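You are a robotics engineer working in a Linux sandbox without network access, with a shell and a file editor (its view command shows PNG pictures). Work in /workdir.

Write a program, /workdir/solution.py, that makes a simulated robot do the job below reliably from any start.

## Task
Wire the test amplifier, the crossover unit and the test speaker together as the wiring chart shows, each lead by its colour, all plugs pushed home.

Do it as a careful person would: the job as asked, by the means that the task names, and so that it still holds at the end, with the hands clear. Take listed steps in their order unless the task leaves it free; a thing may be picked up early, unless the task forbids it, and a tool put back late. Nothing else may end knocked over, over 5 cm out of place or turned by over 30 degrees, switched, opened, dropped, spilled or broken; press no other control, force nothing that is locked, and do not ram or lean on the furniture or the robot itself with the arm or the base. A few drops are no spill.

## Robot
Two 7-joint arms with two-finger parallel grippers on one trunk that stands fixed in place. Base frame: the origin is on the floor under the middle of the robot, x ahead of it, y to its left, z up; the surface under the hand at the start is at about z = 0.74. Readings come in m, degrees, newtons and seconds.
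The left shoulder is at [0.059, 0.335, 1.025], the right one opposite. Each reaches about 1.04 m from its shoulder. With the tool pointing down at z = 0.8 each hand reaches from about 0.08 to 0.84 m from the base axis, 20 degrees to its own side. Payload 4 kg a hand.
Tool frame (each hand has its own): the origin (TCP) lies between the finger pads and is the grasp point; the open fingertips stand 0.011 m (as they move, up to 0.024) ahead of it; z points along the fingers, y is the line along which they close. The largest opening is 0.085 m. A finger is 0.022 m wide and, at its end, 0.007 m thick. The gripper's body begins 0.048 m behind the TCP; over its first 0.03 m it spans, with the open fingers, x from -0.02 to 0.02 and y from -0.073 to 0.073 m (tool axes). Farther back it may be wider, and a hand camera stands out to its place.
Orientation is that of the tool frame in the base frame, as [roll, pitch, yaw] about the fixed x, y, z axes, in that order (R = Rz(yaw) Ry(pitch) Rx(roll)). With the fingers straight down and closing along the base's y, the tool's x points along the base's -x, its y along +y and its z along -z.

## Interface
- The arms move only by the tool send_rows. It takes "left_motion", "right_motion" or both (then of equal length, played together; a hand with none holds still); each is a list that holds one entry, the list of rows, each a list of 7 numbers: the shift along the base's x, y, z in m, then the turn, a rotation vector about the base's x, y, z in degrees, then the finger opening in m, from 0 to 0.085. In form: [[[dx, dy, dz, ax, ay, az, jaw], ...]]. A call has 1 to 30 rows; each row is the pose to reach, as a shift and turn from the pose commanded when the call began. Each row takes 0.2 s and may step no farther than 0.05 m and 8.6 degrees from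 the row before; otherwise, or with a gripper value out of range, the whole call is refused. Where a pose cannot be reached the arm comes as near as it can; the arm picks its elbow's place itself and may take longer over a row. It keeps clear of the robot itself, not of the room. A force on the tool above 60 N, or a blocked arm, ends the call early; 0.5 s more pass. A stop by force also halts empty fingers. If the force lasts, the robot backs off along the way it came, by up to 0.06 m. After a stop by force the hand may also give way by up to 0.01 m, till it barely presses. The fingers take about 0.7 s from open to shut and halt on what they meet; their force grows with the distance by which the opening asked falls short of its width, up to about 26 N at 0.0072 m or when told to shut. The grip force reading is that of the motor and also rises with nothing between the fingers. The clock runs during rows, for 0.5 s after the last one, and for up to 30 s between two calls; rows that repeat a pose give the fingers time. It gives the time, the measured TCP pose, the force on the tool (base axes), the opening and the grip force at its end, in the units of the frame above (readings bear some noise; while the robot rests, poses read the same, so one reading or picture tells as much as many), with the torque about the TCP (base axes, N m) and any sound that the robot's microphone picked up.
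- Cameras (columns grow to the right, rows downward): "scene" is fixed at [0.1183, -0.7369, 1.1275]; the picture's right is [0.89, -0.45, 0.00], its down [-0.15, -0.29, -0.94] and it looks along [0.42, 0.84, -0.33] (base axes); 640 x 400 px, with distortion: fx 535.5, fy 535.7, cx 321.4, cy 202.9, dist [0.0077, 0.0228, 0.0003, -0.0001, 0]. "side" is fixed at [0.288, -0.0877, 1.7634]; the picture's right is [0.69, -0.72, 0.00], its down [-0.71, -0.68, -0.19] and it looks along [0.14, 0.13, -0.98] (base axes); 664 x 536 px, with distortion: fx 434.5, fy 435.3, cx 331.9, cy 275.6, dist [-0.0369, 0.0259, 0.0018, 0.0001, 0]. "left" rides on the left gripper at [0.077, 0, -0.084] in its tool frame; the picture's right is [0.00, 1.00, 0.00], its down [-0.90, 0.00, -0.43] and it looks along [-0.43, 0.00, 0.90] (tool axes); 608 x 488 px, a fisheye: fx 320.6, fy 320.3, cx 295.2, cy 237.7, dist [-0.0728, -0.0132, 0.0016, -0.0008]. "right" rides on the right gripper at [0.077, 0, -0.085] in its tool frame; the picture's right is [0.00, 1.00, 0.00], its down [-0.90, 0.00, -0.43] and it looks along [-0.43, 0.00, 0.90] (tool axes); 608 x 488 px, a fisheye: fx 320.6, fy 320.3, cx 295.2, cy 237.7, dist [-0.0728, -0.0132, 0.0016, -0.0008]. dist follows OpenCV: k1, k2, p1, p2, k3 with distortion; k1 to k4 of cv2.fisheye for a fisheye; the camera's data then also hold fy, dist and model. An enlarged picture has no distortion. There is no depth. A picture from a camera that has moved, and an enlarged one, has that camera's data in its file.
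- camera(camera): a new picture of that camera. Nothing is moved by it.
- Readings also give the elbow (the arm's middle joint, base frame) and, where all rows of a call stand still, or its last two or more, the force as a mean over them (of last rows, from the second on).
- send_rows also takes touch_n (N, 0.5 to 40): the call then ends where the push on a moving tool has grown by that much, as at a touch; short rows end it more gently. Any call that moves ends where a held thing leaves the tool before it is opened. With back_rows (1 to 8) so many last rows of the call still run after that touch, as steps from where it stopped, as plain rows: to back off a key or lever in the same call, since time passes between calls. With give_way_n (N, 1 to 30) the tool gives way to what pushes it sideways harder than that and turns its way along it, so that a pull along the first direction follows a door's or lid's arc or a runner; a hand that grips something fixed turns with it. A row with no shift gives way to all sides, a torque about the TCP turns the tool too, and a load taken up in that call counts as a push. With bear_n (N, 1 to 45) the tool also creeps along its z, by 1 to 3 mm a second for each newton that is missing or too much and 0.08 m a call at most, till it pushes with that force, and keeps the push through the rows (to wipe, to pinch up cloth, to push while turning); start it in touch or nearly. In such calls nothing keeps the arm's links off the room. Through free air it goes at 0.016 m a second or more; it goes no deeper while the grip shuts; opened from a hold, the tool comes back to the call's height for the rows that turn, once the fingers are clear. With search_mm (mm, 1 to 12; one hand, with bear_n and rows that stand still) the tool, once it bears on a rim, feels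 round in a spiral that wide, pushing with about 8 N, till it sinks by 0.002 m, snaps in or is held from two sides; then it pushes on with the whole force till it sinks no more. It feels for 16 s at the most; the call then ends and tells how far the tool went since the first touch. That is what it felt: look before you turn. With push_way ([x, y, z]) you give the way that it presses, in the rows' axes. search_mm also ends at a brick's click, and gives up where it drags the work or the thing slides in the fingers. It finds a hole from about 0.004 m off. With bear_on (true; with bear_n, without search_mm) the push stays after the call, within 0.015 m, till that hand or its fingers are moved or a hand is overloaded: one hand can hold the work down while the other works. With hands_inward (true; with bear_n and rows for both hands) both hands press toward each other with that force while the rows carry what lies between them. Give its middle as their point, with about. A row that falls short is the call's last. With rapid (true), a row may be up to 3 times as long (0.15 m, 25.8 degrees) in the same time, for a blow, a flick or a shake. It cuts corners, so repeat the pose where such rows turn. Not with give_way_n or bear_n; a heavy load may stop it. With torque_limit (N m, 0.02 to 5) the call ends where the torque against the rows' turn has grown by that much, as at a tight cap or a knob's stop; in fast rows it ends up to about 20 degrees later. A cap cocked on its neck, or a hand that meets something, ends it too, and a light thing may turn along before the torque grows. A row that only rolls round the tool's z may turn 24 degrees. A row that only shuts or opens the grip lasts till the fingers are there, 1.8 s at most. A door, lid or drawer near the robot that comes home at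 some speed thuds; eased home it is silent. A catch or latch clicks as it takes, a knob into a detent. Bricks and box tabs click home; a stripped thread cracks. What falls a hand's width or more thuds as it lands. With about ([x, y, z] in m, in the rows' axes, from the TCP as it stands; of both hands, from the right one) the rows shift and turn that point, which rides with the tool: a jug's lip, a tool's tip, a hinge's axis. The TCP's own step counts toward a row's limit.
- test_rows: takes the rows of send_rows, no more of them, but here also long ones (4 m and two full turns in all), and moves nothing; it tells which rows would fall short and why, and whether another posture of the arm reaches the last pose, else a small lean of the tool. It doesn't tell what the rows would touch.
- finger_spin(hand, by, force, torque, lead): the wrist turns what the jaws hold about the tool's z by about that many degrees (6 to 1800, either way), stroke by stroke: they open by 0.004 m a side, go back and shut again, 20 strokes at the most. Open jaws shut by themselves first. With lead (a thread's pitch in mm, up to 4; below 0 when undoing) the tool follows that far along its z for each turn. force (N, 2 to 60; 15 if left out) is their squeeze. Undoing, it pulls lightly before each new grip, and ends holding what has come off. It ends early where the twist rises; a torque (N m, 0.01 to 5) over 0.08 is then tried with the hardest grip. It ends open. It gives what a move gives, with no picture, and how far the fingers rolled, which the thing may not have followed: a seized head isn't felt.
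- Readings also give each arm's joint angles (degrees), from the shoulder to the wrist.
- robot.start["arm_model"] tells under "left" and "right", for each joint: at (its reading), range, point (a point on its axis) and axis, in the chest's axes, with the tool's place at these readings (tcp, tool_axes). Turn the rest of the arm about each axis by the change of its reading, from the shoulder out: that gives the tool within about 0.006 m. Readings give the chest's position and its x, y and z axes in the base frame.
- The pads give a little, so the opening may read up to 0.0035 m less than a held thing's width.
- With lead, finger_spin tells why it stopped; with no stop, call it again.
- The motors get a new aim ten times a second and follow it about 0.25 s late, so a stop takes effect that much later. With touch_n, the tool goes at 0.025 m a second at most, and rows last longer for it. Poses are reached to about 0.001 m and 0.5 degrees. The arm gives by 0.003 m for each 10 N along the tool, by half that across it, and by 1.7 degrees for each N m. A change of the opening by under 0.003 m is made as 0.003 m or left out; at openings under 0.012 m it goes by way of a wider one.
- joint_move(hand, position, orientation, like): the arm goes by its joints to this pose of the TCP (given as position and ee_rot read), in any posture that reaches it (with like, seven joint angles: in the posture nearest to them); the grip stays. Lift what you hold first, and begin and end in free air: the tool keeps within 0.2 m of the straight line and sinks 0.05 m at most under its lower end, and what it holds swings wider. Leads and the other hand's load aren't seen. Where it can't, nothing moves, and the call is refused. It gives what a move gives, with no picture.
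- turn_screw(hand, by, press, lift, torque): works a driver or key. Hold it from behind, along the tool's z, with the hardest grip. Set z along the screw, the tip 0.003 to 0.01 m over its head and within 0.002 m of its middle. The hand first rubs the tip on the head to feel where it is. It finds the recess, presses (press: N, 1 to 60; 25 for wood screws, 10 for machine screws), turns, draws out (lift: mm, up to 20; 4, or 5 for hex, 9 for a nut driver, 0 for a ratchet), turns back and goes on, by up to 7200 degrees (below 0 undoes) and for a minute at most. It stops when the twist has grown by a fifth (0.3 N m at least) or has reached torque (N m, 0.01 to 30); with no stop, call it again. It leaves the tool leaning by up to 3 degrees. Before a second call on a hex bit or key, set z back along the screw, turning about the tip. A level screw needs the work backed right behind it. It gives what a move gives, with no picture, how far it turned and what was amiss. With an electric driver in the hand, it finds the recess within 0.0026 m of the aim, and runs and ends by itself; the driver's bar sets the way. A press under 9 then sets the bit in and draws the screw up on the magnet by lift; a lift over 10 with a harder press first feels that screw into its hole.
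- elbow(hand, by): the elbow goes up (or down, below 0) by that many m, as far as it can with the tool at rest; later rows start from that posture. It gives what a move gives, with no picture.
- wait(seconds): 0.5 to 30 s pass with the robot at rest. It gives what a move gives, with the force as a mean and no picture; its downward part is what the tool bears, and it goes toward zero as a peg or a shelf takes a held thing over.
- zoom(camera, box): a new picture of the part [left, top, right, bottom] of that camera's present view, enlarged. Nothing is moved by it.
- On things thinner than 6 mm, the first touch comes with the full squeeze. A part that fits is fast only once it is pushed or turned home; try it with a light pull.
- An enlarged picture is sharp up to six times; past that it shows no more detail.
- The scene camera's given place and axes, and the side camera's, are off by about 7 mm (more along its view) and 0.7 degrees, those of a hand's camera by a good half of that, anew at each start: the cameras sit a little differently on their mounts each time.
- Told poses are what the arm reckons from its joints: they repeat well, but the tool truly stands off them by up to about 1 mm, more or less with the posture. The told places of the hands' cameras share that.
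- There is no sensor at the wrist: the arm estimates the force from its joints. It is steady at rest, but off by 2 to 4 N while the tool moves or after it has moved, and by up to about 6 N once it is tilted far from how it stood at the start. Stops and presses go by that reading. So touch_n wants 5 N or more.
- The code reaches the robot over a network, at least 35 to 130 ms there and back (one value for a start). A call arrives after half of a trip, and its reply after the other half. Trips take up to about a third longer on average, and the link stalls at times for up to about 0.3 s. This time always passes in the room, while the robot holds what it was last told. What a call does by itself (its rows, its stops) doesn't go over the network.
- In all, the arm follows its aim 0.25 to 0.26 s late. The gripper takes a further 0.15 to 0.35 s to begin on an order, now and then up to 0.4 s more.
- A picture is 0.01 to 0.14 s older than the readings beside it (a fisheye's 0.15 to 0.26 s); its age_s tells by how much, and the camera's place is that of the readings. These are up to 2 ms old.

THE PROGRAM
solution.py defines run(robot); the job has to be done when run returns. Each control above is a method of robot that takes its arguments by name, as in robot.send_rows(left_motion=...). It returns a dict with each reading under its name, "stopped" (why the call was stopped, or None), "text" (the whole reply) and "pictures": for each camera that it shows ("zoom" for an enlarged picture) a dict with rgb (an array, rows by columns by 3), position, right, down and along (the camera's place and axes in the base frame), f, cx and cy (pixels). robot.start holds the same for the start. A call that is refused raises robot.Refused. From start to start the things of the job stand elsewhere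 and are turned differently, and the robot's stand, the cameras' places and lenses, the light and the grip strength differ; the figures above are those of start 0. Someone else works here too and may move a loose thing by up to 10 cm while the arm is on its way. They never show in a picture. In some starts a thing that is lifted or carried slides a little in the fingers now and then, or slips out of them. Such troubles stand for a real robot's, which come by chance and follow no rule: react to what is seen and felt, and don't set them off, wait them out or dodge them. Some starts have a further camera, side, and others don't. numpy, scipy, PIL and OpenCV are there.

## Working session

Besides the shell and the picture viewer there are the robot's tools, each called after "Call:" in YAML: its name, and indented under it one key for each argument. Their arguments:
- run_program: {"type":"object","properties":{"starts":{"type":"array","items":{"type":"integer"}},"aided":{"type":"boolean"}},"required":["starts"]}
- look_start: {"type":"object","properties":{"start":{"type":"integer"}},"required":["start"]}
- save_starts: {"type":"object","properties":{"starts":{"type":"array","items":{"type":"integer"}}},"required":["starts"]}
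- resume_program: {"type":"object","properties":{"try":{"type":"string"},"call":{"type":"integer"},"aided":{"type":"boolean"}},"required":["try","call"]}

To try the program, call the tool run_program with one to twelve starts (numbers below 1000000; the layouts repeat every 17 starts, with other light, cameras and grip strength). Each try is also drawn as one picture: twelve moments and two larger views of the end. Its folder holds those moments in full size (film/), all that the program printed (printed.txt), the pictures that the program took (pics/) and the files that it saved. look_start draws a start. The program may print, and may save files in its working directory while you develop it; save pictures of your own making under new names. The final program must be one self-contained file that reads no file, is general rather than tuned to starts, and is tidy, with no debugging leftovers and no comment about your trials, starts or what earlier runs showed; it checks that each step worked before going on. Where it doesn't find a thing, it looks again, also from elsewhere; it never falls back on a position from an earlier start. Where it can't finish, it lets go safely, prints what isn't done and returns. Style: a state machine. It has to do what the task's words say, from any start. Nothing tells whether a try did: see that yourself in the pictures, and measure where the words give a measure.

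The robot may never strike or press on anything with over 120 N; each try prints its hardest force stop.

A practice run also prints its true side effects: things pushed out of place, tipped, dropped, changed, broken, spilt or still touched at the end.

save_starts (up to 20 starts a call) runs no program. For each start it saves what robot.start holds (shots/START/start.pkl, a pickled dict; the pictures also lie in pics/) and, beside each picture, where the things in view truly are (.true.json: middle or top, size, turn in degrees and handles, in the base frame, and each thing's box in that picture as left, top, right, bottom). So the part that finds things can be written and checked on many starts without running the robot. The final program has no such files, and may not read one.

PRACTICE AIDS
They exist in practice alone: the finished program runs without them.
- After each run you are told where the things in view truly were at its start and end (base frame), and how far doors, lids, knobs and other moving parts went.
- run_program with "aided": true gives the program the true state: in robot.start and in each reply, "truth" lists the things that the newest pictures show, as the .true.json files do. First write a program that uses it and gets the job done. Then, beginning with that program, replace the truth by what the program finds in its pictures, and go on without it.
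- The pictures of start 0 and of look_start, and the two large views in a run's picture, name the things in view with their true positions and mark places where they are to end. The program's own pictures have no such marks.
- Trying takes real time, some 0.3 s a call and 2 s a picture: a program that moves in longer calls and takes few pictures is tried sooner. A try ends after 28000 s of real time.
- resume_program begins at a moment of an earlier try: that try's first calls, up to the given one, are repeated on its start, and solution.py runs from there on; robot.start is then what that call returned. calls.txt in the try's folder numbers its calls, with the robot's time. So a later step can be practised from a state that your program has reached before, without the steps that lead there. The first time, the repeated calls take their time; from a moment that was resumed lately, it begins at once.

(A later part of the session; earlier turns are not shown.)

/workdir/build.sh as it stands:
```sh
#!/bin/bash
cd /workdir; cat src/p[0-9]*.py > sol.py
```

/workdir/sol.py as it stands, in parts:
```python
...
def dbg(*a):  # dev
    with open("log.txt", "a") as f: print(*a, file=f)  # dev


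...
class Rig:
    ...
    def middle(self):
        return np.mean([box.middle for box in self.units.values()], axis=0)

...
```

```bash
cd /workdir && sed -n 1,290p src/p6_job.py
```

```text
# ---------------------------------------------------------------------------------------------------
# The job
# ---------------------------------------------------------------------------------------------------

CARRY_Z = SOCKET_Z + 0.03       # of a plug's axis: over the seated plugs
CLEAR_Z = 0.89                  # of the tool point: over the units
STANDOFF = 0.022                # from pin to panel, where one picture shows both the pin and the hole
OPEN_SPAN = 0.14                # between a lead's plugs, so that one can go forward without the other
SNAG_FORCE = 9.0                # newtons; a harder pull on a cord would move a unit
FIRM_PUSH = 32.0                # newtons; more than a plug needs
MOST_SLIDE = 0.025              # of a unit, in one push
MOST_SETBACKS = 16              # for one socket

# Where the hands look for the units: ahead, outward, height, tilt.
SEARCH_POSES = [(0.46, 0.20, 0.93, 25), (0.42, 0.28, 0.97, 20), (0.52, 0.15, 0.95, 22), (0.38, 0.18, 0.95, 25)]
# Where the cameras look for plugs: before the panels, outward from their middle.
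OVERVIEWS = [(0.11, 0.17), (0.20, 0.15), (0.08, 0.28), (0.22, 0.30)]


class Job:
    """The state machine: each state does one step, checks it, and returns the next state."""

    def __init__(self, robot):
        self.hands = [Hand(robot, "left"), Hand(robot, "right")]
        self.rig = Rig()
        self.setbacks = dict.fromkeys(COLOUR_OF, 0)
        self.search_poses, self.looks, self.loose = list(SEARCH_POSES), [], []
        self.forget_attempts()
        self.assurance = dict.fromkeys(COLOUR_OF, 0.0)      # 1 for each snap, half for a firm push without one
        self.seen_empty = dict.fromkeys(COLOUR_OF, False)
        self.hand = self.socket = self.plug = self.twin = None
        self.around = self.hold = self.errand = None
        self.held = self.hole = self.sight_line = None

    def run(self):
        state = self.get_ready
        while state:
            dbg("STATE", state.__name__, self.socket)  # dev
            state = state()

    def forget_attempts(self):
        """Clear what has been tried in vain since a plug last went home."""
        self.doubtful_looks = 0
        self.phantoms, self.bad_grips, self.bad_hands, self.turned_wrists, self.tows = [], [], [], [], []

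    def setback(self, what, state):
        self.setbacks[self.socket] += 1
        print(f"{COLOUR_OF[self.socket].capitalize()} lead, {' '.join(self.socket)}: {what}.")
        dbg("  SETBACK", what)  # dev
        return state

    def wanted(self):
        return [s for s in COLOUR_OF if s not in self.rig.seated and self.setbacks[s] < MOST_SETBACKS]

    # -- finding things ---------------------------------------------------------------------------

    def get_ready(self):
        for hand in self.hands:
            hand.take_posture(turned_over=False)
        return self.survey

    def survey(self):
        """Find the three units by their rows of sockets."""
        if not self.search_poses:
            print("The units were not found.")
            return self.finish
        ahead, outward, height, tilt = self.search_poses.pop(0)
        self.look_for_rings({hand: Pose(np.array([ahead, hand.outward * outward, height]), tilt, 0.0) for hand in self.hands})
        return self.calibrate if self.place_units() else self.survey

    def calibrate(self):
        """See the sockets from more sides, to bear them out and to learn how the cameras sit on the hands."""
        middle, box = self.rig.middle(), self.rig.units["crossover"]
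        for distance, tilt, yaw in ((0.22, 25, 30), (0.26, 6, 0)):
            poses = {}
            for hand in self.hands:
                way = box.yaw - hand.outward * yaw
                place = middle + hand.outward * 0.17 * box.left - distance * heading(way, tilt - 70)
                poses[hand] = hand.pose_with_camera_at(place, tilt, way)
            self.look_for_rings(poses)
        for tolerance in (0.022, 0.008):
            if not self.place_units():
                return self.survey
            sightings = [(hand, picture, label_rings(View(picture, hand.mount), rings, self.rig.units, tolerance))
                         for hand, picture, rings in self.looks]
            self.rig.units = adjust(self.rig.units, sightings, self.hands)
        seen = [socket for _, _, rings in sightings for socket, _ in rings]
        dbg("  seen", [seen.count(socket) for socket in COLOUR_OF])  # dev
        return self.choose if all(seen.count(socket) >= 2 for socket in COLOUR_OF) else self.survey

    def look_for_rings(self, poses):
        drive_both(poses)
        for hand in poses:
            view = hand.look()
            self.looks.append((hand, view.picture, find_rings(view)))

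    def place_units(self):
        """Fit the units to all the rings seen so far; True if none is missing."""
        self.rig.units = match_units(np.vstack([View(picture, hand.mount).on_plane(rings, SOCKET_Z * UP, UP)
                                                for hand, picture, rings in self.looks]))
        return len(self.rig.units) == len(PANELS)

    def relocate(self):
        """A unit may have moved: find it again by its empty sockets and its seated plugs."""
        box = self.rig.unit(self.socket)
        homes = {label: self.rig.plug_at_home((box.name, label)) for label in PANELS[box.name][2]}
        for before, aside in ((0.15, 0.0), (0.22, 0.06), (0.12, -0.06)):
            self.take_turn(list(homes.values()), box.middle + [-before, aside, 0.25], 10.0)
            view = self.hand.look()
            rings = view.on_plane(find_rings(view), SOCKET_Z * UP, UP)
            level = BenchMap(view, box.middle, (0.15, 0.25), self.hand.aim.blocks()[:-1], seated=True)
            marks = {label: np.vstack([rings] + [plug.points([PLUG_TIP - PIN_DEPTH, 0, 0]) for plug in level.plugs(home.colour)
                                                 if abs(wrap(plug.yaw - box.yaw)) < 25 and (box.name, label) in self.rig.seated])
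                     for label, home in homes.items()}
            found = relocated(box, marks)
            dbg("  relocate", box.middle.round(4), round(box.yaw, 1), "to", found and (found.middle.round(4), round(found.yaw, 1)), {k: len(v) - len(rings) for k, v in marks.items()}, len(rings))  # dev
            if found:
                self.rig.units[box.name] = replace(found, middle=np.append(found.middle[:2], box.middle[2]))
                for label in homes:
                    self.seen_empty[box.name, label] = np.any(np.linalg.norm(rings - found.socket(label), axis=1) < 0.005)
                dbg("  empty", [label for label in homes if self.seen_empty[box.name, label]])  # dev
                break
        return self.verify

    def hiding(self):
        return self.rig.blocks() + [corners for hand in self.hands for corners in hand.aim.blocks()[:-1]]

    def choose(self):
        """Look over the bench and pick the next plug."""
        wanted = self.wanted()
        if not wanted:
            return self.verify
        before, outward = OVERVIEWS[self.doubtful_looks % len(OVERVIEWS)]
        places = {hand: self.rig.middle() + [-before, hand.outward * outward, 0.27] for hand in self.hands}
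        drive_both({hand: hand.pose_looking_from(place) for hand, place in places.items()})
        maps = [BenchMap(hand.look(), place, (0.22, 0.33), self.hiding()) for hand, place in places.items()]
        found = {colour: self.find_loose(maps, colour) for colour in CHART if self.rig.open_sockets(colour)}
        self.loose = [one.plug for loose in found.values() for one in loose]
        moves = [(cost + 0.15 * max(0, self.setbacks[socket] - 2) + 3 * max(0.0, 0.8 - plug.quality), plug, socket, twin)
                 for cost, plug, socket, twin in rank_moves(self.rig, found) if socket in wanted]
        for cost, plug, socket, _ in moves: dbg("  move", round(cost, 3), plug.colour, plug.centre.round(3), round(plug.yaw), round(plug.quality, 2), socket)  # dev
        if moves:
            _, self.plug, self.socket, self.twin = min(moves, key=lambda move: move[0])
            if self.plug.quality > 0.75 - 0.1 * self.doubtful_looks:
                return self.inspect
        self.doubtful_looks += 1
        if self.doubtful_looks % len(OVERVIEWS):
            return self.choose
        for self.socket in wanted:
            self.setbacks[self.socket] += 2
            self.setback("the plug is not found", None)
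        return self.verify

    def find_loose(self, maps, colour):
        """The best seen plugs of a colour, as many as it has open sockets."""
        seen_in = {replace(plug, quality=plug.quality - 0.15 * sum(overlap(plug, p) for p in self.phantoms)): bench
                   for bench in maps for plug in bench.plugs(colour)}
        cords = {plug: seen_in[plug].follow_cord(plug) for plug in distinct(seen_in)[:len(self.rig.open_sockets(colour))]}
        return [LoosePlug(plug, cord, seen_in[plug].lying_on(cord, colour)) for plug, cord in cords.items()]

    def take_turn(self, plugs, place, tilt=LOOK_DOWN):
        """Choose the hand for these plugs and look down from `place` with it; the other one goes out of its way."""
        def effort(hand):
            return (sum(hand.strain(Hold(0.0, 0.0).pose(plug, hand)) - 0.1 * hand.outward * plug.centre[1] for plug in plugs)
                    + 0.1 * self.bad_hands.count(hand))

        self.hand, idle = sorted(self.hands, key=effort)
        outward = max(0.3, 0.35 + max(idle.outward * plug.centre[1] for plug in plugs))
        drive_both({self.hand: self.hand.pose_looking_from(place, tilt), idle: idle.rest_pose(outward)})

    def inspect(self):
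        """Look at the plug from straight above and see where the fingers can go."""
        plug, home = self.plug, self.rig.plug_at_home(self.socket)
        self.take_turn([plug, home], plug.centre - 0.01 * plug.along + 0.25 * UP)
        hand, middle = self.hand, plug.centre - 0.045 * plug.along
        view = hand.zoom(middle + block((-0.11, 0.11), (-0.11, 0.11), (0,)))
        bench = BenchMap(view, middle, (0.14, 0.14), self.hiding())
        sight = Sight(view, plug.colour)
        guesses = [plug] + [p for p in bench.plug_guesses(plug.colour) if np.linalg.norm(p.centre - plug.centre) < 0.02]
        seen = max((fit_plug(sight, guess, [0.003, 0.003, 0.001, 6, 1, 1]) for guess in guesses), key=lambda p: p.quality)
        dbg("  top", hand.side, seen.centre.round(4), round(seen.yaw, 1), round(pitch_of(seen.along), 1), round(seen.quality, 2))  # dev
        hidden = self.rig.clearance(plug.centre[None] + (SOCKET_Z - BENCH_Z - PLUG_RADIUS) * UP) < 0.025
        if seen.quality < 0.45 and not hidden:
            self.phantoms.append(plug)
            return self.setback("the plug is not where it was seen", self.choose)
        self.plug = seen if seen.quality > 0.45 else plug
        others = [other for other in self.loose if other is not plug and not overlap(other, self.plug)]
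        self.around = Surroundings(bench, self.plug, self.rig, others)
        dev_map(self.around)  # dev
        self.hold = self.around.best_hold(hand)
        if self.hold and seen.quality > 0.6 and all(np.linalg.norm((seen.centre - p)[:2]) > 0.004 for p in self.bad_grips):
            way_down = self.way_down(self.hold.pose(seen, hand))
            shortfall = hand.shortfall(*way_down, self.hold.pose(home, hand))
            if re.search("[57] at its end", shortfall) and hand not in self.turned_wrists:
                return self.turn_wrist_over
            if not shortfall or (hand.outward * seen.centre[1] > 0.05 and not hand.shortfall(*way_down)):
                self.errand = self.pass_over if shortfall else self.carry
                return self.grasp
            self.bad_hands.append(hand)
        for tow in itertools.islice(self.around.tows(hand, self.tows), 4):
            if not hand.shortfall(*self.way_down(tow.start), *tow.path):
                self.tows.append(tow)
                return self.setback("the plug has to be drawn into the open", self.draw_out)
        self.bad_hands.append(hand)
        return self.setback("there is no room for the fingers", self.choose)

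    def turn_wrist_over(self):
        drive_both({hand: hand.rest_pose(0.3 if hand is self.hand else 0.4) for hand in self.hands})
        self.hand.take_posture(not self.hand.turned_over)
        self.turned_wrists.append(self.hand)
        return self.choose

    # -- handling a plug --------------------------------------------------------------------------

    @staticmethod
    def way_down(pose):
        hover = pose.shifted(0.04 * UP)
        return hover.shifted(max(0.0, CLEAR_Z - hover.position[2]) * UP), hover, pose

    def go_over(self, pose):
        return self.hand.go(*self.way_down(pose)[:2], hold=2)

    def go_down(self, pose):
        """True unless the fingers meet something on the way that is higher than a cord on the bench."""
        hand = self.hand
        hand.go(pose.shifted(0.025 * UP))
        hand.go(pose, step=0.005, touch_n=7)
        highest = max(pose.position[2], BENCH_Z + FINGER_TIP + HIGH) + 0.002
        return np.linalg.norm((hand.position - pose.position)[:2]) < 0.0035 and hand.position[2] < highest

    def draw_out(self):
        """Take the lead where there is room and draw its plug into the open."""
        hand, tow = self.hand, self.tows[-1]
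        if not self.go_over(tow.start) or not self.go_down(tow.start):
            return self.withdraw
        hand.go(replace(hand.aim, opening=tow.shut_to), pressing=True)
        if hand.width < (0.0065 if tow.shut_to else 0.0165):
            lift = 0.004 * UP
            path = [pose.shifted(lift) for pose in (hand.aim, *tow.path)]
            if not hand.go(*path, step=0.01, touch_n=7):
                hand.go(hand.aim.towards(path[0], 0.2), step=0.01)
            hand.go(hand.aim.shifted(-lift), step=0.005, touch_n=7)
        return self.withdraw

    def grasp(self):
        """Check the plug's place from just above it, go down round it and shut the fingers."""
        hand = self.hand
        if not self.go_over(self.hold.pose(self.plug, self.hand)):
            self.bad_hands.append(hand)
            return self.setback("the hand did not get over the plug", self.withdraw)
        sight = Sight(hand.zoom(self.plug.points(block((-0.035, 0.045), (-0.02, 0.02), (0,)))), self.plug.colour)
        guess = level_plug(self.plug.colour, [*self.plug.centre[:2], BENCH_Z + PLUG_RADIUS], self.plug.yaw)
        flat = fit_plug(sight, guess, [0.002, 0.002, 0.0002, 3, 0.5, 15])
        propped = best_fit(sight, guess, [0.001, 0.001, 0.004, 2, 6, 15],
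                           [[0, 0, height, 0, pitch, 0] for height in (0.002, 0.005) for pitch in (-7, 0, 7)])
        for plug in (flat, propped): dbg("  hover", ((guess.axes.T @ (plug.centre - guess.centre)) * 1e3).round(1), round(plug.yaw - guess.yaw, 1), round(pitch_of(plug.along), 1), round(plug.roll), round(plug.quality, 2))  # dev
        raised = propped.centre[2] > guess.centre[2] + 0.001 and propped.quality > flat.quality + 0.03
        self.plug = plug = propped if raised else flat
        if plug.quality < 0.35:
            return self.setback("the plug has moved", self.withdraw)
        if self.close_on_plug():
            self.assurance[self.socket], self.seen_empty[self.socket] = 0.0, False
            return self.errand
        self.bad_grips.append(plug.centre)
        return self.withdraw

    def close_on_plug(self):
        """Go down and grip; self.held is then the plug in the tool's frame."""
        hand = self.hand
        if not self.go_down(self.hold.pose(self.plug, self.hand)):
            return self.setback("the fingers met something", False)
        hand.go(replace(hand.aim, opening=0.0), pressing=True)
        if not self.gripping():
            return self.setback("the fingers did not close on the plug", False)
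        held = self.plug.relative_to(hand.position, hand.axes)
        along, left = unit(held.along * [1, 0, 1]), np.array([0.0, 1.0, 0.0])
        self.held = replace(held, centre=held.centre * [1, 0, 1], axes=np.array([along, left, np.cross(along, left)]).T)
        return True

    def gripping(self):
        return 0.0105 < self.hand.width < 0.0165

    def pose_for(self, tip, yaw):
        """The hand's pose that puts the held plug's tip there, level and pointing that way."""
        aim = self.hand.aim
        along = aim.axes @ self.held.along
        tilt, yaw = float(np.clip(aim.tilt - pitch_of(along), 7, 30)), yaw + wrap(aim.yaw - yaw_of(along))
        return Pose(tip - tool_axes(tilt, yaw) @ self.held.tip, tilt, yaw, 0.0)
```

```bash
cd /workdir && sed -n 291,560p src/p6_job.py; cat stress_tail.py slip2_tail.py
```

```text
    def held_tip(self):
        return self.hand.position + self.hand.axes @ self.held.tip

    def put_down(self):
        """Lay the held plug down again about where it lay before or, if its cord holds it back, on the way there."""
        hand = self.hand
        tip = np.array([min(self.plug.tip[0], self.rig.front() - 0.06), self.plug.tip[1], BENCH_Z + PLUG_RADIUS])
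        pose = self.pose_for(tip, np.clip(self.plug.yaw, -40, 40))
        back = min(0.0, self.rig.front() - 0.07 - self.held_tip()[0])
        raised = hand.aim.shifted(np.array([back, 0.0, max(0.0, CARRY_Z - self.held_tip()[2])]))
        hand.go(raised, step=0.02, touch_n=SNAG_FORCE)
        if not hand.go(pose.shifted((CARRY_Z - tip[2]) * UP), step=0.02, touch_n=5):
            hand.go(hand.aim.towards(raised, 0.3), step=0.02)
        hand.go(hand.aim.shifted((tip[2] + 0.001 - self.held_tip()[2]) * UP), step=0.005, touch_n=6)
        return self.withdraw

    def pass_over(self):
        """The socket is beyond this hand's reach: lay the plug down midway between the arms."""
        self.plug = level_plug(self.plug.colour, [self.rig.front() - 0.13, 0.0, BENCH_Z + PLUG_RADIUS], 0.0)
        return self.setback("the plug is passed to the other hand", self.put_down)

    def put_down_and_relocate(self):
        self.put_down()
        self.let_go()
        return self.relocate

    def let_go(self):
        """Open the fingers a little and go straight up; give way to a cord that has caught on a finger."""
        hand = self.hand
        hand.go(replace(hand.aim, opening=max(hand.aim.opening, 0.024)), pressing=True)
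        for _ in range(5):
            clear = hand.aim.shifted(0.03 * UP - 0.03 * np.tan(np.radians(hand.aim.tilt) / 2) * heading(hand.aim.yaw))
            if hand.go(clear, clear.shifted(max(0.0, CLEAR_Z - clear.position[2]) * UP), step=0.02, touch_n=7):
                break
            eased = hand.aim.shifted(0.02 * unit(hand.force * [1, 1, 0] + 1e-6))
            if self.rig.hand_clearance(eased) > 0.002:
                hand.go(eased, step=0.01, touch_n=SNAG_FORCE)
        self.held = None

    def withdraw(self):
        self.let_go()
        return self.choose

    def carry(self):
        """Lift the plug over the others and bring it before its socket."""
        hand, box, place = self.hand, self.rig.unit(self.socket), self.rig.place(self.socket)
        start = hand.aim.shifted(0.002 * UP)
        slid_out = start.shifted(-0.035 * heading(self.plug.yaw))
        if self.around.pin_covered() and self.rig.hand_clearance(slid_out) > 0.002:
            start = slid_out
        tip = start.position + start.axes @ self.held.tip
        back = np.array([min(0.0, self.rig.front() - 0.04 - tip[0]), 0.0, 0.0])
        path = [start, start.shifted(back + 0.01 * UP), start.shifted(back + (CARRY_Z - tip[2]) * UP)]
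        gate = place - 0.045 * box.inward + (CARRY_Z - SOCKET_Z) * UP
        if self.twin:
            side = np.sign(self.plug.centre[1] - self.twin.centre[1])
            wide = side * max(side * gate[1], side * self.twin.centre[1] + OPEN_SPAN)
            path += [self.pose_for(np.array([x, wide, CARRY_Z]), box.yaw)
                     for x in (tip[0] + back[0], min(gate[0], self.rig.front() - 0.04))]
        path += [self.pose_for(gate, box.yaw), self.pose_for(place - STANDOFF * box.inward, box.yaw)]
        arrived = hand.go(*path, step=0.02, hold=2, touch_n=SNAG_FORCE)
        if not self.gripping():
            return self.setback("the plug slipped out of the fingers", self.withdraw)
        if not arrived:
            self.bad_hands.append(hand)
            return self.setback("the hand did not get to the socket", self.put_down)
        return self.take_aim

    def take_aim(self):
        """Measure the plug in the fingers and the hole in one picture, and square the plug up to the panel."""
        hand, box, place = self.hand, self.rig.unit(self.socket), self.rig.place(self.socket)
        for _ in range(4):
            expected = self.held.carried(hand.position, hand.axes)
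            view = hand.zoom(np.vstack([expected.tail - 0.01 * UP, place + 0.014 * UP]))
            plug = self.measure_held(Sight(view, expected.colour), expected)
            if plug is None:
                return self.setback("the plug is not seen in the fingers", self.put_down)
            self.held = plug.relative_to(hand.position, hand.axes)
            if plug.quality > 0.75 and hand.width < 0.0146:
                # The fingers centre a plug: where it is seen off their middle, it is the camera that sits aside.
                hand.mount[0] -= self.held.centre[1]
                self.held.centre[1] = 0.0
                view = View(view.picture, hand.mount)
            hole, contrast = hole_centre(view, place, box.left, 0.006)
            dbg("  hole", ((hole - place) * 1e3).round(2), round(contrast, 2))  # dev
            pose = self.pose_for(place - STANDOFF * box.inward, box.yaw)
            if abs(pitch_of(pose.axes @ self.held.along)) > 5:
                return self.setback("the plug has turned in the fingers", self.put_down)
            if abs(pose.tilt - hand.aim.tilt) < 3 and np.linalg.norm(pose.position - hand.aim.position) < 0.005:
                if contrast < 0.25:
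                    return self.setback("the hole is not seen", self.put_down_and_relocate)
                self.sight_line = (hole - view.origin) / ((hole - view.origin) @ box.inward)
                self.hole = hole + 0.5 * (place[2] - hole[2]) / self.sight_line[2] * self.sight_line
                return self.enter
            hand.go(pose, step=0.01, hold=2)
            if not self.gripping():
                return self.setback("the plug slipped out of the fingers", self.withdraw)
        return self.setback("the plug does not keep still in the fingers", self.put_down)

    def measure_held(self, sight, expected):
        """The plug in the fingers; where it seems to have slid, it is looked for more widely."""
        plug = fit_plug(sight, expected, [0.0015, 0.001, 0.0006, 2, 1, 10])
        dbg("  held", (expected.axes.T @ (plug.centre - expected.centre) * 1e3).round(2), round(plug.yaw - expected.yaw, 1), round(pitch_of(plug.along), 1), round(plug.roll), round(plug.quality, 2))  # dev
        if (plug.quality < 0.7 or abs((plug.centre - expected.centre) @ expected.along) > 0.002
                or abs(pitch_of(plug.along) - pitch_of(expected.along)) > 2):
            slid = best_fit(sight, expected, [0.006, 0.001, 0.0012, 2, 12, 10],
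                            [[along, 0, 0, 0, pitch, 0] for along in np.arange(-0.009, 0.01, 0.003) for pitch in (0, -12, 12, -25, 25)])
            dbg("  slid", (expected.axes.T @ (slid.centre - expected.centre) * 1e3).round(2), round(slid.yaw - expected.yaw, 1), round(pitch_of(slid.along), 1), round(slid.roll), round(slid.quality, 2))  # dev
            if slid.quality > plug.quality - 0.02:
                plug = slid
        return plug if plug.quality > 0.35 else None

    def depth(self):
        """Of the held plug's tip behind the panel."""
        return (self.held_tip() - self.hole) @ self.rig.unit(self.socket).inward

    def line_up(self):
        """Bring the pin just before the hole, making up for what the arm falls short by."""
        hand, box = self.hand, self.rig.unit(self.socket)
        tip = self.hole - 0.003 * box.inward
        hand.go(self.pose_for(tip, box.yaw), step=0.006, hold=1)
        for _ in range(2):
            miss = tip - self.held_tip()
            miss -= (miss @ box.inward) * box.inward
            dbg("  miss", (miss * 1e3).round(2))  # dev
            if np.linalg.norm(miss) < 0.0006:
                break
            hand.go(hand.aim.shifted(0.5 * miss), hold=1)

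    def enter(self):
        """Put the pin into the hole. Where it lands on the rim, the touch tells how far off the panel really is."""
        hand, box = self.hand, self.rig.unit(self.socket)
        for attempt in range(4):
            self.line_up()
            if attempt < 2:
                hand.go(hand.aim.shifted(0.012 * box.inward), step=0.002, hold=1, pressing=True)
            else:
                hand.go(hand.aim, hold=4, pressing=True, bear_n=10, search_mm=3 * (attempt - 1), push_way=box.inward.tolist())
                hand.go(self.pose_for(self.held_tip() + 0.004 * box.inward, box.yaw), step=0.002, hold=1, pressing=True)
            dbg("  depth", round(self.depth() * 1e3, 2))  # dev
            if not self.gripping():
                return self.setback("the plug slipped out of the fingers", self.release)
            if self.depth() > 0.004:
                return self.push
            self.hole = self.hole + self.sight_line * np.clip(self.depth(), -0.004, 0.003)
        hand.go(self.pose_for(self.hole - STANDOFF * box.inward, box.yaw), step=0.006, hold=2)
        return self.setback("the pin did not go in", self.put_down if self.setbacks[self.socket] % 2 else self.take_aim)

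    def push(self):
        """Push the plug home; unless that goes just as it should, go and see."""
        return self.withdraw if self.push_home() else self.release

    def push_home(self):
        """True if the plug snaps in with its unit in place. A unit may slide back, as far as the batten behind it."""
        hand, box = self.hand, self.rig.unit(self.socket)
        relief = np.zeros(3)
        for beyond in np.arange(0.008, 0.05, 0.005):
            advance = PIN_DEPTH + beyond - self.depth() - (hand.aim.position - hand.position) @ box.inward
            hand.go(hand.aim.shifted(advance * box.inward + relief), step=0.003, hold=1, pressing=True)
            snapped, firm = "snap" in hand.sounds, -hand.force @ box.inward > FIRM_PUSH
            dbg("  depth", round(self.depth() * 1e3, 2))  # dev
            if snapped or firm or not self.gripping() or self.depth() > PIN_DEPTH + MOST_SLIDE:
                break
            relief = 0.0001 * (hand.force - (hand.force @ box.inward) * box.inward)
        hand.go(replace(hand.aim, position=hand.position - 0.0003 * box.inward), step=0.006, pressing=True)
        dbg("  final", snapped, round(self.depth() * 1e3, 2), firm, ((self.held_tip() - self.hole) * 1e3).round(2), ((self.held_tip() - self.rig.place(self.socket)) * 1e3).round(2))  # dev
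        slide = self.depth() - PIN_DEPTH - 0.002
        slid = slide > 0.002 and self.gripping()
        if slid:
            box.middle = box.middle + slide * box.inward
        if not (snapped or firm):
            return self.setback("the plug did not snap in", False)
        self.assurance[self.socket] += 1.0 if snapped else 0.5
        self.rig.seated.add(self.socket)
        self.forget_attempts()
        return snapped and not slid

    def release(self):
        """Let go of a plug that may or may not be home, and go and see."""
        self.rig.seated.add(self.socket)
        self.let_go()
        return self.relocate

    # -- checking ---------------------------------------------------------------------------------

    def verify(self):
        """Look at every seated plug: it has to be there, and as far in as its neighbours."""
        for name in PANELS:
            sockets = [socket for socket in COLOUR_OF if socket[0] == name and socket in self.rig.seated]
            plugs = self.see_seated(sockets) if sockets else {}
            for self.socket in sockets:
                self.plug, assurance = plugs.get(self.socket), self.assurance[self.socket]
                if self.plug:
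                    home = self.rig.plug_at_home(self.socket)
                    out = (home.centre - self.plug.centre) @ home.along
                    dbg("  verify", self.socket, round(out * 1e3, 1), round(self.plug.quality, 2), assurance)  # dev
                    if assurance >= 1 and out < 0.0015 + 0.0007 * assurance:
                        continue
                if (not self.plug and self.seen_empty[self.socket]) or self.setbacks[self.socket] >= MOST_SETBACKS:
                    self.rig.seated.remove(self.socket)
                    self.setback("the plug is not in the socket", None)
                elif self.plug:
                    return self.setback("the plug needs another push", self.reseat)
                else:
                    return self.setback("the plug is not seen at its socket", self.relocate)
        return self.choose if self.wanted() else self.finish

    def see_seated(self, sockets):
        """Find the plugs in these sockets of one unit, and from the deepest of them where the unit now stands."""
        homes = [self.rig.plug_at_home(socket) for socket in sockets]
        self.take_turn(homes, np.mean([home.centre for home in homes], axis=0) + [-0.07, 0, 0.22], -3.0)
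        view = self.hand.zoom(np.vstack([home.points(block((-0.05, 0.04), (-0.035, 0.035), (0,))) for home in homes]))
        box = self.rig.units[sockets[0][0]] = squared_up(view, self.rig.unit(sockets[0]))
        plugs, shifts = {}, []
        for socket in sockets:
            home = self.rig.plug_at_home(socket)
            sight = Sight(view, home.colour)
            fits = [fit_plug(sight, home, [0.006, 0.002, 0.001, 2, 2, 1], [along, 0, 0, 0, 0, 0])
                    for along in np.arange(-0.012, 0.009, 0.004)]
            plug = max(fits, key=lambda fit: fit.quality - 10 * np.linalg.norm(fit.centre - home.centre))
            if plug.quality > (0.7 if self.seen_empty[socket] else 0.4):
                plugs[socket] = plug
            if plug.quality > 0.6 and self.assurance[socket] >= 1:
                shifts.append(home.axes.T @ (plug.centre - home.centre))
        if shifts:
            deeper, aside, _ = np.sort(shifts, axis=0).T
            dbg("  unit", box.name, round(box.yaw, 1), (deeper * 1e3).round(1), (aside * 1e3).round(1))  # dev
            box.middle = (box.middle + max(deeper[-2 if len(deeper) > 2 else -1], -0.004) * box.inward
                          + np.median(aside) * box.left)
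        return plugs

    def reseat(self):
        """Grip a plug that may be only part way in, to push it home."""
        self.hold, self.hole = Hold(-0.005, 0.026), self.rig.place(self.socket)
        if self.go_over(self.hold.pose(self.plug, self.hand)) and self.close_on_plug():
            self.push_home()
        elif self.hand.width < 0.006:
            self.rig.seated.remove(self.socket)
            return self.setback("the plug is not in the socket", self.withdraw)
        return self.release

    def finish(self):
        """Raise both hands clear of the work and tell what is left."""
        drive_both({hand: hand.rest_pose() for hand in self.hands})
        for socket, colour in COLOUR_OF.items():
            if socket not in self.rig.seated:
                print(f"Not done: the {colour} plug is not home in {' '.join(socket)}.")
        if len(self.rig.seated) == len(COLOUR_OF):
            print("All ten plugs are home.")
        return None


def run(robot):
    Job(robot).run()
def dev_map(a, n=[0]):  # dev
    b = a.bench; im = b.view.sample(b.view.rgb, b.grid)[..., ::-1].copy(); im[~b.seen] //= 2  # dev
    k = np.round((a.things - b.corner) / b.cell).astype(int); im2 = im.copy(); im2[k[:, 1], k[:, 0]] = (255, 0, 255); k = np.round((a.solids - b.corner) / b.cell).astype(int); im2[k[:, 1], k[:, 0]] = (128, 0, 128)  # dev
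    for p in np.round((np.vstack([a.cord, a.plug.tip, a.plug.centre])[:, :2] - b.corner) / b.cell).astype(int): cv2.circle(im2, (int(p[0]), int(p[1])), 1, (255, 255, 255), -1)  # dev
    n[0] += 1; cv2.imwrite("map%02d.png" % n[0], np.hstack([np.rot90(im[::-1]), np.rot90(im2[::-1])])); dbg("  map", n[0])  # dev

import random
_order = []
def order_costs(rig, leads):
    if not _order:
        _order.extend(CHART); random.Random(int(rig.middle()[0] * 1e7)).shuffle(_order); dbg("  forced", _order)
    return {(a, b): float(_order.index(a) > _order.index(b)) for a, b in itertools.permutations(leads, 2)}

import random
class Job(Job):
    rnd = None
    def carry(self):
        self.rnd = self.rnd or random.Random(int(self.rig.middle()[0] * 1e7))
        r, hand = self.rnd.random(), self.hand
        if r < 0.12:
            real = hand.go
            def go(*path, **options):
                del hand.go
                poses = hand.poses_along(path, 0.02)
                k = self.rnd.randrange(4, len(poses))
                if real(*poses[:k], **options):
                    dbg("  FAKE drop", k, len(poses))
                    real(replace(hand.aim, opening=0.03), pressing=True); real(replace(hand.aim, opening=0.0), pressing=True)
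                return False
            hand.go = go
        elif r < 0.5:
            step = [self.rnd.uniform(-0.007, 0.007), 0, self.rnd.uniform(-0.002, 0.002), 0, self.rnd.uniform(-12, 12), 0]
            dbg("  FAKE slide", np.round(step, 4))
            self.held = self.held.nudged(np.array(step))
        return super().carry()
```

```bash
cd /workdir && cat > flip_tail.py <<'EOF'

import random
class Job(Job):
    rnd = None
    n = 0
    def inspect(self):
        if not self.rnd:
            self.rnd = random.Random(int(self.rig.middle()[0] * 1e7))
            self.flip_at, self.pass_at = self.rnd.randrange(1, 6), self.rnd.randrange(1, 10)
        state = super().inspect()
        if state == self.grasp:
            self.n += 1
            if self.n == self.flip_at:
                dbg("  FORCED flip")
                return self.turn_wrist_over
            if self.n == self.pass_at:
                dbg("  FORCED pass")
                self.errand = self.pass_over
        return state
EOF
./build.sh && cat sol.py flip_tail.py > solution.py && python3 -c "import solution"
```

```text
(no output)
```

Call:
run_program:
  starts: [120,121,122,123,124,125]

```text
start 120: the program ran to its end; ended at 550 s after 293 calls; force stops 0; side effects: none; picture: runs/026_start120/film.png
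truly, at the start (base frame, m): black lead middle [0.372, 0.156, 0.744]; black plug middle [0.497, 0.19, 0.747], turned -82.0 degrees; black plug middle [0.495, 0.149, 0.747], turned -83.0 degrees; red lead middle [0.318, 0.279, 0.743]; red plug middle [0.441, 0.246, 0.747], turned -116.0 degrees; red plug middle [0.42, 0.203, 0.747], turned -115.0 degrees; blue lead middle [0.33, -0.228, 0.743]; blue plug middle [0.447, -0.179, 0.747], turned -78.0 degrees; blue plug middle [0.457, -0.226, 0.747], turned -78.0 degrees; green lead middle [0.402, 0.072, 0.743]; green plug middle [0.517, 0.019, 0.747], turned -124.0 degrees; green plug middle [0.488, -0.02, 0.747], turned -127.0 degrees; yellow lead middle [0.414, -0.124, 0.743]; yellow plug middle [0.532, -0.078, 0.747], turned -80.0 degrees; yellow plug middle [0.541, -0.125, 0.747], turned -80.0 degrees; test speaker middle [0.685, -0.25, 0.786], turned -90.0 degrees
truly, at the end (base frame, m): black lead middle [0.474, 0.143, 0.761]; black plug middle [0.599, 0.203, 0.782], turned -90.0 degrees; black plug middle [0.589, 0.074, 0.782], turned -92.0 degrees; red lead middle [0.475, 0.196, 0.762]; red plug middle [0.598, 0.257, 0.782], turned -90.0 degrees; red plug middle [0.59, 0.122, 0.782], turned -92.0 degrees; blue lead middle [0.487, -0.112, 0.766]; blue plug middle [0.587, 0.014, 0.782], turned -92.0 degrees; blue plug middle [0.599, -0.23, 0.782], turned -90.0 degrees; green lead middle [0.488, -0.146, 0.767]; green plug middle [0.584, -0.034, 0.782], turned -92.0 degrees; green plug middle [0.598, -0.285, 0.782], turned -90.0 degrees; yellow lead middle [0.471, -0.137, 0.759]; yellow plug middle [0.583, -0.082, 0.782], turned -92.0 degrees; yellow plug middle [0.599, -0.175, 0.782], turned -90.0 degrees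; black thumb nut middle [0.35, -0.48, 0.748], turned 90.0 degrees
Blue lead, crossover LOW: the plug is passed to the other hand.
Blue lead, crossover LOW: the plug has to be drawn into the open.
Blue lead, crossover LOW: the plug has to be drawn into the open.
Blue lead, crossover LOW: the plug has to be drawn into the open.
All ten plugs are home.

start 121: the program ran to its end; ended at 710 s after 374 calls; force stops 0; side effects: none; picture: runs/026_start121/film.png
truly, at the start (base frame, m): black lead middle [0.44, 0.206, 0.744]; black plug middle [0.552, 0.249, 0.747], turned -87.0 degrees; black plug middle [0.571, 0.206, 0.747], turned -78.0 degrees; red lead middle [0.46, 0.384, 0.743]; red plug middle [0.586, 0.37, 0.747], turned -107.0 degrees; red plug middle [0.572, 0.325, 0.747], turned -107.0 degrees; blue lead middle [0.479, -0.124, 0.745]; blue plug middle [0.594, -0.176, 0.747], turned -125.0 degrees; blue plug middle [0.566, -0.215, 0.747], turned -124.0 degrees; green lead middle [0.471, 0.147, 0.744]; green plug middle [0.596, 0.134, 0.747], turned -111.0 degrees; green plug middle [0.582, 0.083, 0.747], turned -106.0 degrees; yellow lead middle [0.456, -0.117, 0.744]; yellow plug middle [0.557, -0.044, 0.747], turned -67.0 degrees; yellow plug middle [0.58, -0.083, 0.747], turned -68.0 degrees; test amplifier middle [0.735, 0.295, 0.777], turned -90.0 degrees
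truly, at the end (base frame, m): black lead middle [0.52, 0.19, 0.762]; black plug middle [0.648, 0.253, 0.782], turned -90.0 degrees; black plug middle [0.63, 0.118, 0.782], turned -90.0 degrees; red lead middle [0.52, 0.242, 0.762]; red plug middle [0.648, 0.307, 0.782], turned -90.0 degrees; red plug middle [0.63, 0.166, 0.782], turned -90.0 degrees; blue lead middle [0.528, -0.067, 0.766]; blue plug middle [0.631, 0.058, 0.782], turned -89.0 degrees; blue plug middle [0.637, -0.188, 0.782], turned -91.0 degrees; green lead middle [0.529, -0.114, 0.764]; green plug middle [0.631, 0.01, 0.782], turned -89.0 degrees; green plug middle [0.636, -0.243, 0.782], turned -92.0 degrees; yellow lead middle [0.515, -0.094, 0.759]; yellow plug middle [0.631, -0.038, 0.782], turned -89.0 degrees; yellow plug middle [0.638, -0.133, 0.782], turned -91.0 degrees; black thumb nut middle [0.4, -0.43, 0.748], turned 90.0 degrees
Blue lead, crossover LOW: the plug has to be drawn into the open.
Blue lead, crossover LOW: the plug has to be drawn into the open.
Blue lead, crossover LOW: the plug has to be drawn into the open.
Blue lead, crossover LOW: the plug has to be drawn into the open.
Green lead, speaker COM: the plug is passed to the other hand.
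Blue lead, crossover LOW: the plug has to be drawn into the open.
Blue lead, speaker WOOFER: the plug has to be drawn into the open.
Blue lead, speaker WOOFER: the plug has to be drawn into the open.
Blue lead, speaker WOOFER: the plug has to be drawn into the open.
Blue lead, speaker WOOFER: the plug has to be drawn into the open.
All ten plugs are home.

start 122: the program ran to its end; ended at 481 s after 262 calls; force stops 0; side effects: none; picture: runs/026_start122/film.png
truly, at the start (base frame, m): black lead middle [0.426, 0.058, 0.744]; black plug middle [0.54, 0.092, 0.747], turned -89.0 degrees; black plug middle [0.558, 0.049, 0.747], turned -87.0 degrees; red lead middle [0.346, 0.195, 0.743]; red plug middle [0.473, 0.202, 0.747], turned -98.0 degrees; red plug middle [0.466, 0.155, 0.747], turned -98.0 degrees; blue lead middle [0.392, -0.291, 0.743]; blue plug middle [0.515, -0.261, 0.747], turned -87.0 degrees; blue plug middle [0.517, -0.309, 0.747], turned -87.0 degrees; green lead middle [0.392, 0.014, 0.744]; green plug middle [0.509, -0.038, 0.747], turned -125.0 degrees; green plug middle [0.48, -0.076, 0.747], turned -124.0 degrees; yellow lead middle [0.393, -0.218, 0.743]; yellow plug middle [0.511, -0.171, 0.747], turned -79.0 degrees; yellow plug middle [0.52, -0.219, 0.747], turned -79.0 degrees; test speaker middle [0.685, -0.3, 0.786], turned -90.0 degrees
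truly, at the end (base frame, m): black lead middle [0.504, 0.036, 0.764]; black plug middle [0.591, 0.159, 0.782], turned -91.0 degrees; black plug middle [0.599, 0.019, 0.782], turned -89.0 degrees; red lead middle [0.477, 0.138, 0.762]; red plug middle [0.592, 0.213, 0.782], turned -91.0 degrees; red plug middle [0.599, 0.067, 0.782], turned -90.0 degrees; blue lead middle [0.496, -0.176, 0.766]; blue plug middle [0.599, -0.041, 0.782], turned -90.0 degrees; blue plug middle [0.599, -0.28, 0.782], turned -90.0 degrees; green lead middle [0.519, -0.172, 0.772]; green plug middle [0.599, -0.089, 0.782], turned -90.0 degrees; green plug middle [0.599, -0.335, 0.782], turned -90.0 degrees; yellow lead middle [0.478, -0.184, 0.761]; yellow plug middle [0.599, -0.137, 0.782], turned -90.0 degrees; yellow plug middle [0.599, -0.225, 0.782], turned -90.0 degrees; test speaker middle [0.685, -0.3, 0.786], turned -90.0 degrees
Black lead, crossover IN-: the plug is passed to the other hand.
Green lead, speaker COM: the plug has to be drawn into the open.
All ten plugs are home.

start 123: the program ran to its end; ended at 526 s after 280 calls; force stops 0; side effects: none; picture: runs/026_start123/film.png
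truly, at the start (base frame, m): black lead middle [0.43, 0.146, 0.743]; black plug middle [0.553, 0.176, 0.747], turned -87.0 degrees; black plug middle [0.555, 0.128, 0.747], turned -87.0 degrees; red lead middle [0.466, 0.368, 0.743]; red plug middle [0.593, 0.376, 0.747], turned -97.0 degrees; red plug middle [0.587, 0.329, 0.747], turned -97.0 degrees; blue lead middle [0.439, -0.22, 0.743]; blue plug middle [0.541, -0.144, 0.747], turned -64.0 degrees; blue plug middle [0.561, -0.187, 0.747], turned -64.0 degrees; green lead middle [0.472, 0.007, 0.744]; green plug middle [0.586, 0.063, 0.747], turned -75.0 degrees; green plug middle [0.598, 0.016, 0.747], turned -74.0 degrees; yellow lead middle [0.42, -0.028, 0.743]; yellow plug middle [0.546, -0.038, 0.747], turned -101.0 degrees; yellow plug middle [0.535, -0.081, 0.747], turned -103.0 degrees; test amplifier middle [0.729, 0.297, 0.777], turned -89.0 degrees
truly, at the end (base frame, m): black lead middle [0.527, 0.183, 0.761]; black plug middle [0.643, 0.253, 0.782], turned -89.0 degrees; black plug middle [0.649, 0.119, 0.782], turned -90.0 degrees; red lead middle [0.526, 0.232, 0.762]; red plug middle [0.642, 0.306, 0.782], turned -88.0 degrees; red plug middle [0.649, 0.167, 0.782], turned -90.0 degrees; blue lead middle [0.542, -0.06, 0.764]; blue plug middle [0.649, 0.059, 0.782], turned -90.0 degrees; blue plug middle [0.649, -0.18, 0.782], turned -90.0 degrees; green lead middle [0.549, -0.109, 0.766]; green plug middle [0.649, 0.011, 0.782], turned -90.0 degrees; green plug middle [0.649, -0.235, 0.782], turned -90.0 degrees; yellow lead middle [0.557, -0.127, 0.765]; yellow plug middle [0.649, -0.037, 0.782], turned -90.0 degrees; yellow plug middle [0.649, -0.125, 0.782], turned -90.0 degrees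; black thumb nut middle [0.4, -0.43, 0.748], turned 90.0 degrees
Yellow lead, speaker TWEETER: the plug has to be drawn into the open.
Blue lead, crossover LOW: the plug has to be drawn into the open.
Blue lead, crossover LOW: the plug has to be drawn into the open.
All ten plugs are home.

start 124: the program ran to its end; ended at 482 s after 237 calls; force stops 0; side effects: none; picture: runs/026_start124/film.png
truly, at the start (base frame, m): black lead middle [0.416, 0.001, 0.744]; black plug middle [0.531, 0.071, 0.747], turned -68.0 degrees; black plug middle [0.533, 0.019, 0.747], turned -65.0 degrees; red lead middle [0.37, 0.221, 0.743]; red plug middle [0.497, 0.217, 0.747], turned -103.0 degrees; red plug middle [0.487, 0.17, 0.747], turned -103.0 degrees; blue lead middle [0.425, -0.439, 0.743]; blue plug middle [0.537, -0.381, 0.747], turned -74.0 degrees; blue plug middle [0.551, -0.427, 0.747], turned -74.0 degrees; green lead middle [0.386, -0.067, 0.744]; green plug middle [0.496, -0.03, 0.747], turned -88.0 degrees; green plug middle [0.521, -0.07, 0.747], turned -85.0 degrees; yellow lead middle [0.43, -0.177, 0.743]; yellow plug middle [0.548, -0.132, 0.747], turned -81.0 degrees; yellow plug middle [0.556, -0.18, 0.747], turned -81.0 degrees; test speaker middle [0.679, -0.35, 0.786], turned -93.0 degrees
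truly, at the end (base frame, m): black lead middle [0.472, 0.025, 0.762]; black plug middle [0.583, 0.098, 0.782], turned -85.0 degrees; black plug middle [0.599, -0.031, 0.782], turned -90.0 degrees; red lead middle [0.47, 0.072, 0.763]; red plug middle [0.578, 0.152, 0.782], turned -85.0 degrees; red plug middle [0.599, 0.017, 0.782], turned -90.0 degrees; blue lead middle [0.489, -0.206, 0.762]; blue plug middle [0.599, -0.091, 0.782], turned -90.0 degrees; blue plug middle [0.594, -0.326, 0.782], turned -93.0 degrees; green lead middle [0.488, -0.257, 0.767]; green plug middle [0.599, -0.139, 0.782], turned -90.0 degrees; green plug middle [0.591, -0.381, 0.782], turned -93.0 degrees; yellow lead middle [0.476, -0.229, 0.761]; yellow plug middle [0.599, -0.187, 0.782], turned -90.0 degrees; yellow plug middle [0.596, -0.271, 0.782], turned -93.0 degrees; spike box middle [0.415, 0.46, 0.748], turned -6.0 degrees
Black lead, amplifier MINUS: the plug is passed to the other hand.
All ten plugs are home.

start 125: the program ran to its end; ended at 419 s after 226 calls; force stops 0; side effects: none; picture: runs/026_start125/film.png
truly, at the start (base frame, m): black lead middle [0.412, 0.129, 0.743]; black plug middle [0.537, 0.149, 0.747], turned -92.0 degrees; black plug middle [0.535, 0.101, 0.747], turned -92.0 degrees; red lead middle [0.395, 0.258, 0.743]; red plug middle [0.508, 0.316, 0.747], turned -74.0 degrees; red plug middle [0.521, 0.27, 0.747], turned -74.0 degrees; blue lead middle [0.334, -0.26, 0.743]; blue plug middle [0.451, -0.212, 0.747], turned -79.0 degrees; blue plug middle [0.46, -0.259, 0.747], turned -79.0 degrees; green lead middle [0.382, 0.021, 0.743]; green plug middle [0.507, -0.001, 0.747], turned -111.0 degrees;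 green plug middle [0.489, -0.045, 0.747], turned -111.0 degrees; yellow lead middle [0.388, -0.11, 0.743]; yellow plug middle [0.515, -0.105, 0.747], turned -99.0 degrees; yellow plug middle [0.507, -0.153, 0.747], turned -99.0 degrees; test amplifier middle [0.676, 0.25, 0.777], turned -91.0 degrees
truly, at the end (base frame, m): black lead middle [0.47, 0.137, 0.761]; black plug middle [0.589, 0.209, 0.782], turned -91.0 degrees; black plug middle [0.589, 0.066, 0.782], turned -87.0 degrees; red lead middle [0.47, 0.187, 0.762]; red plug middle [0.59, 0.263, 0.782], turned -91.0 degrees; red plug middle [0.586, 0.114, 0.782], turned -87.0 degrees; blue lead middle [0.488, -0.115, 0.762]; blue plug middle [0.592, 0.006, 0.782], turned -87.0 degrees; blue plug middle [0.599, -0.23, 0.782], turned -90.0 degrees; green lead middle [0.491, -0.165, 0.76]; green plug middle [0.594, -0.042, 0.782], turned -87.0 degrees; green plug middle [0.599, -0.285, 0.782], turned -90.0 degrees; yellow lead middle [0.477, -0.136, 0.764]; yellow plug middle [0.597, -0.09, 0.782], turned -87.0 degrees; yellow plug middle [0.599, -0.175, 0.782], turned -90.0 degrees; black thumb nut middle [0.35, -0.48, 0.748], turned 90.0 degrees
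All ten plugs are home.
```

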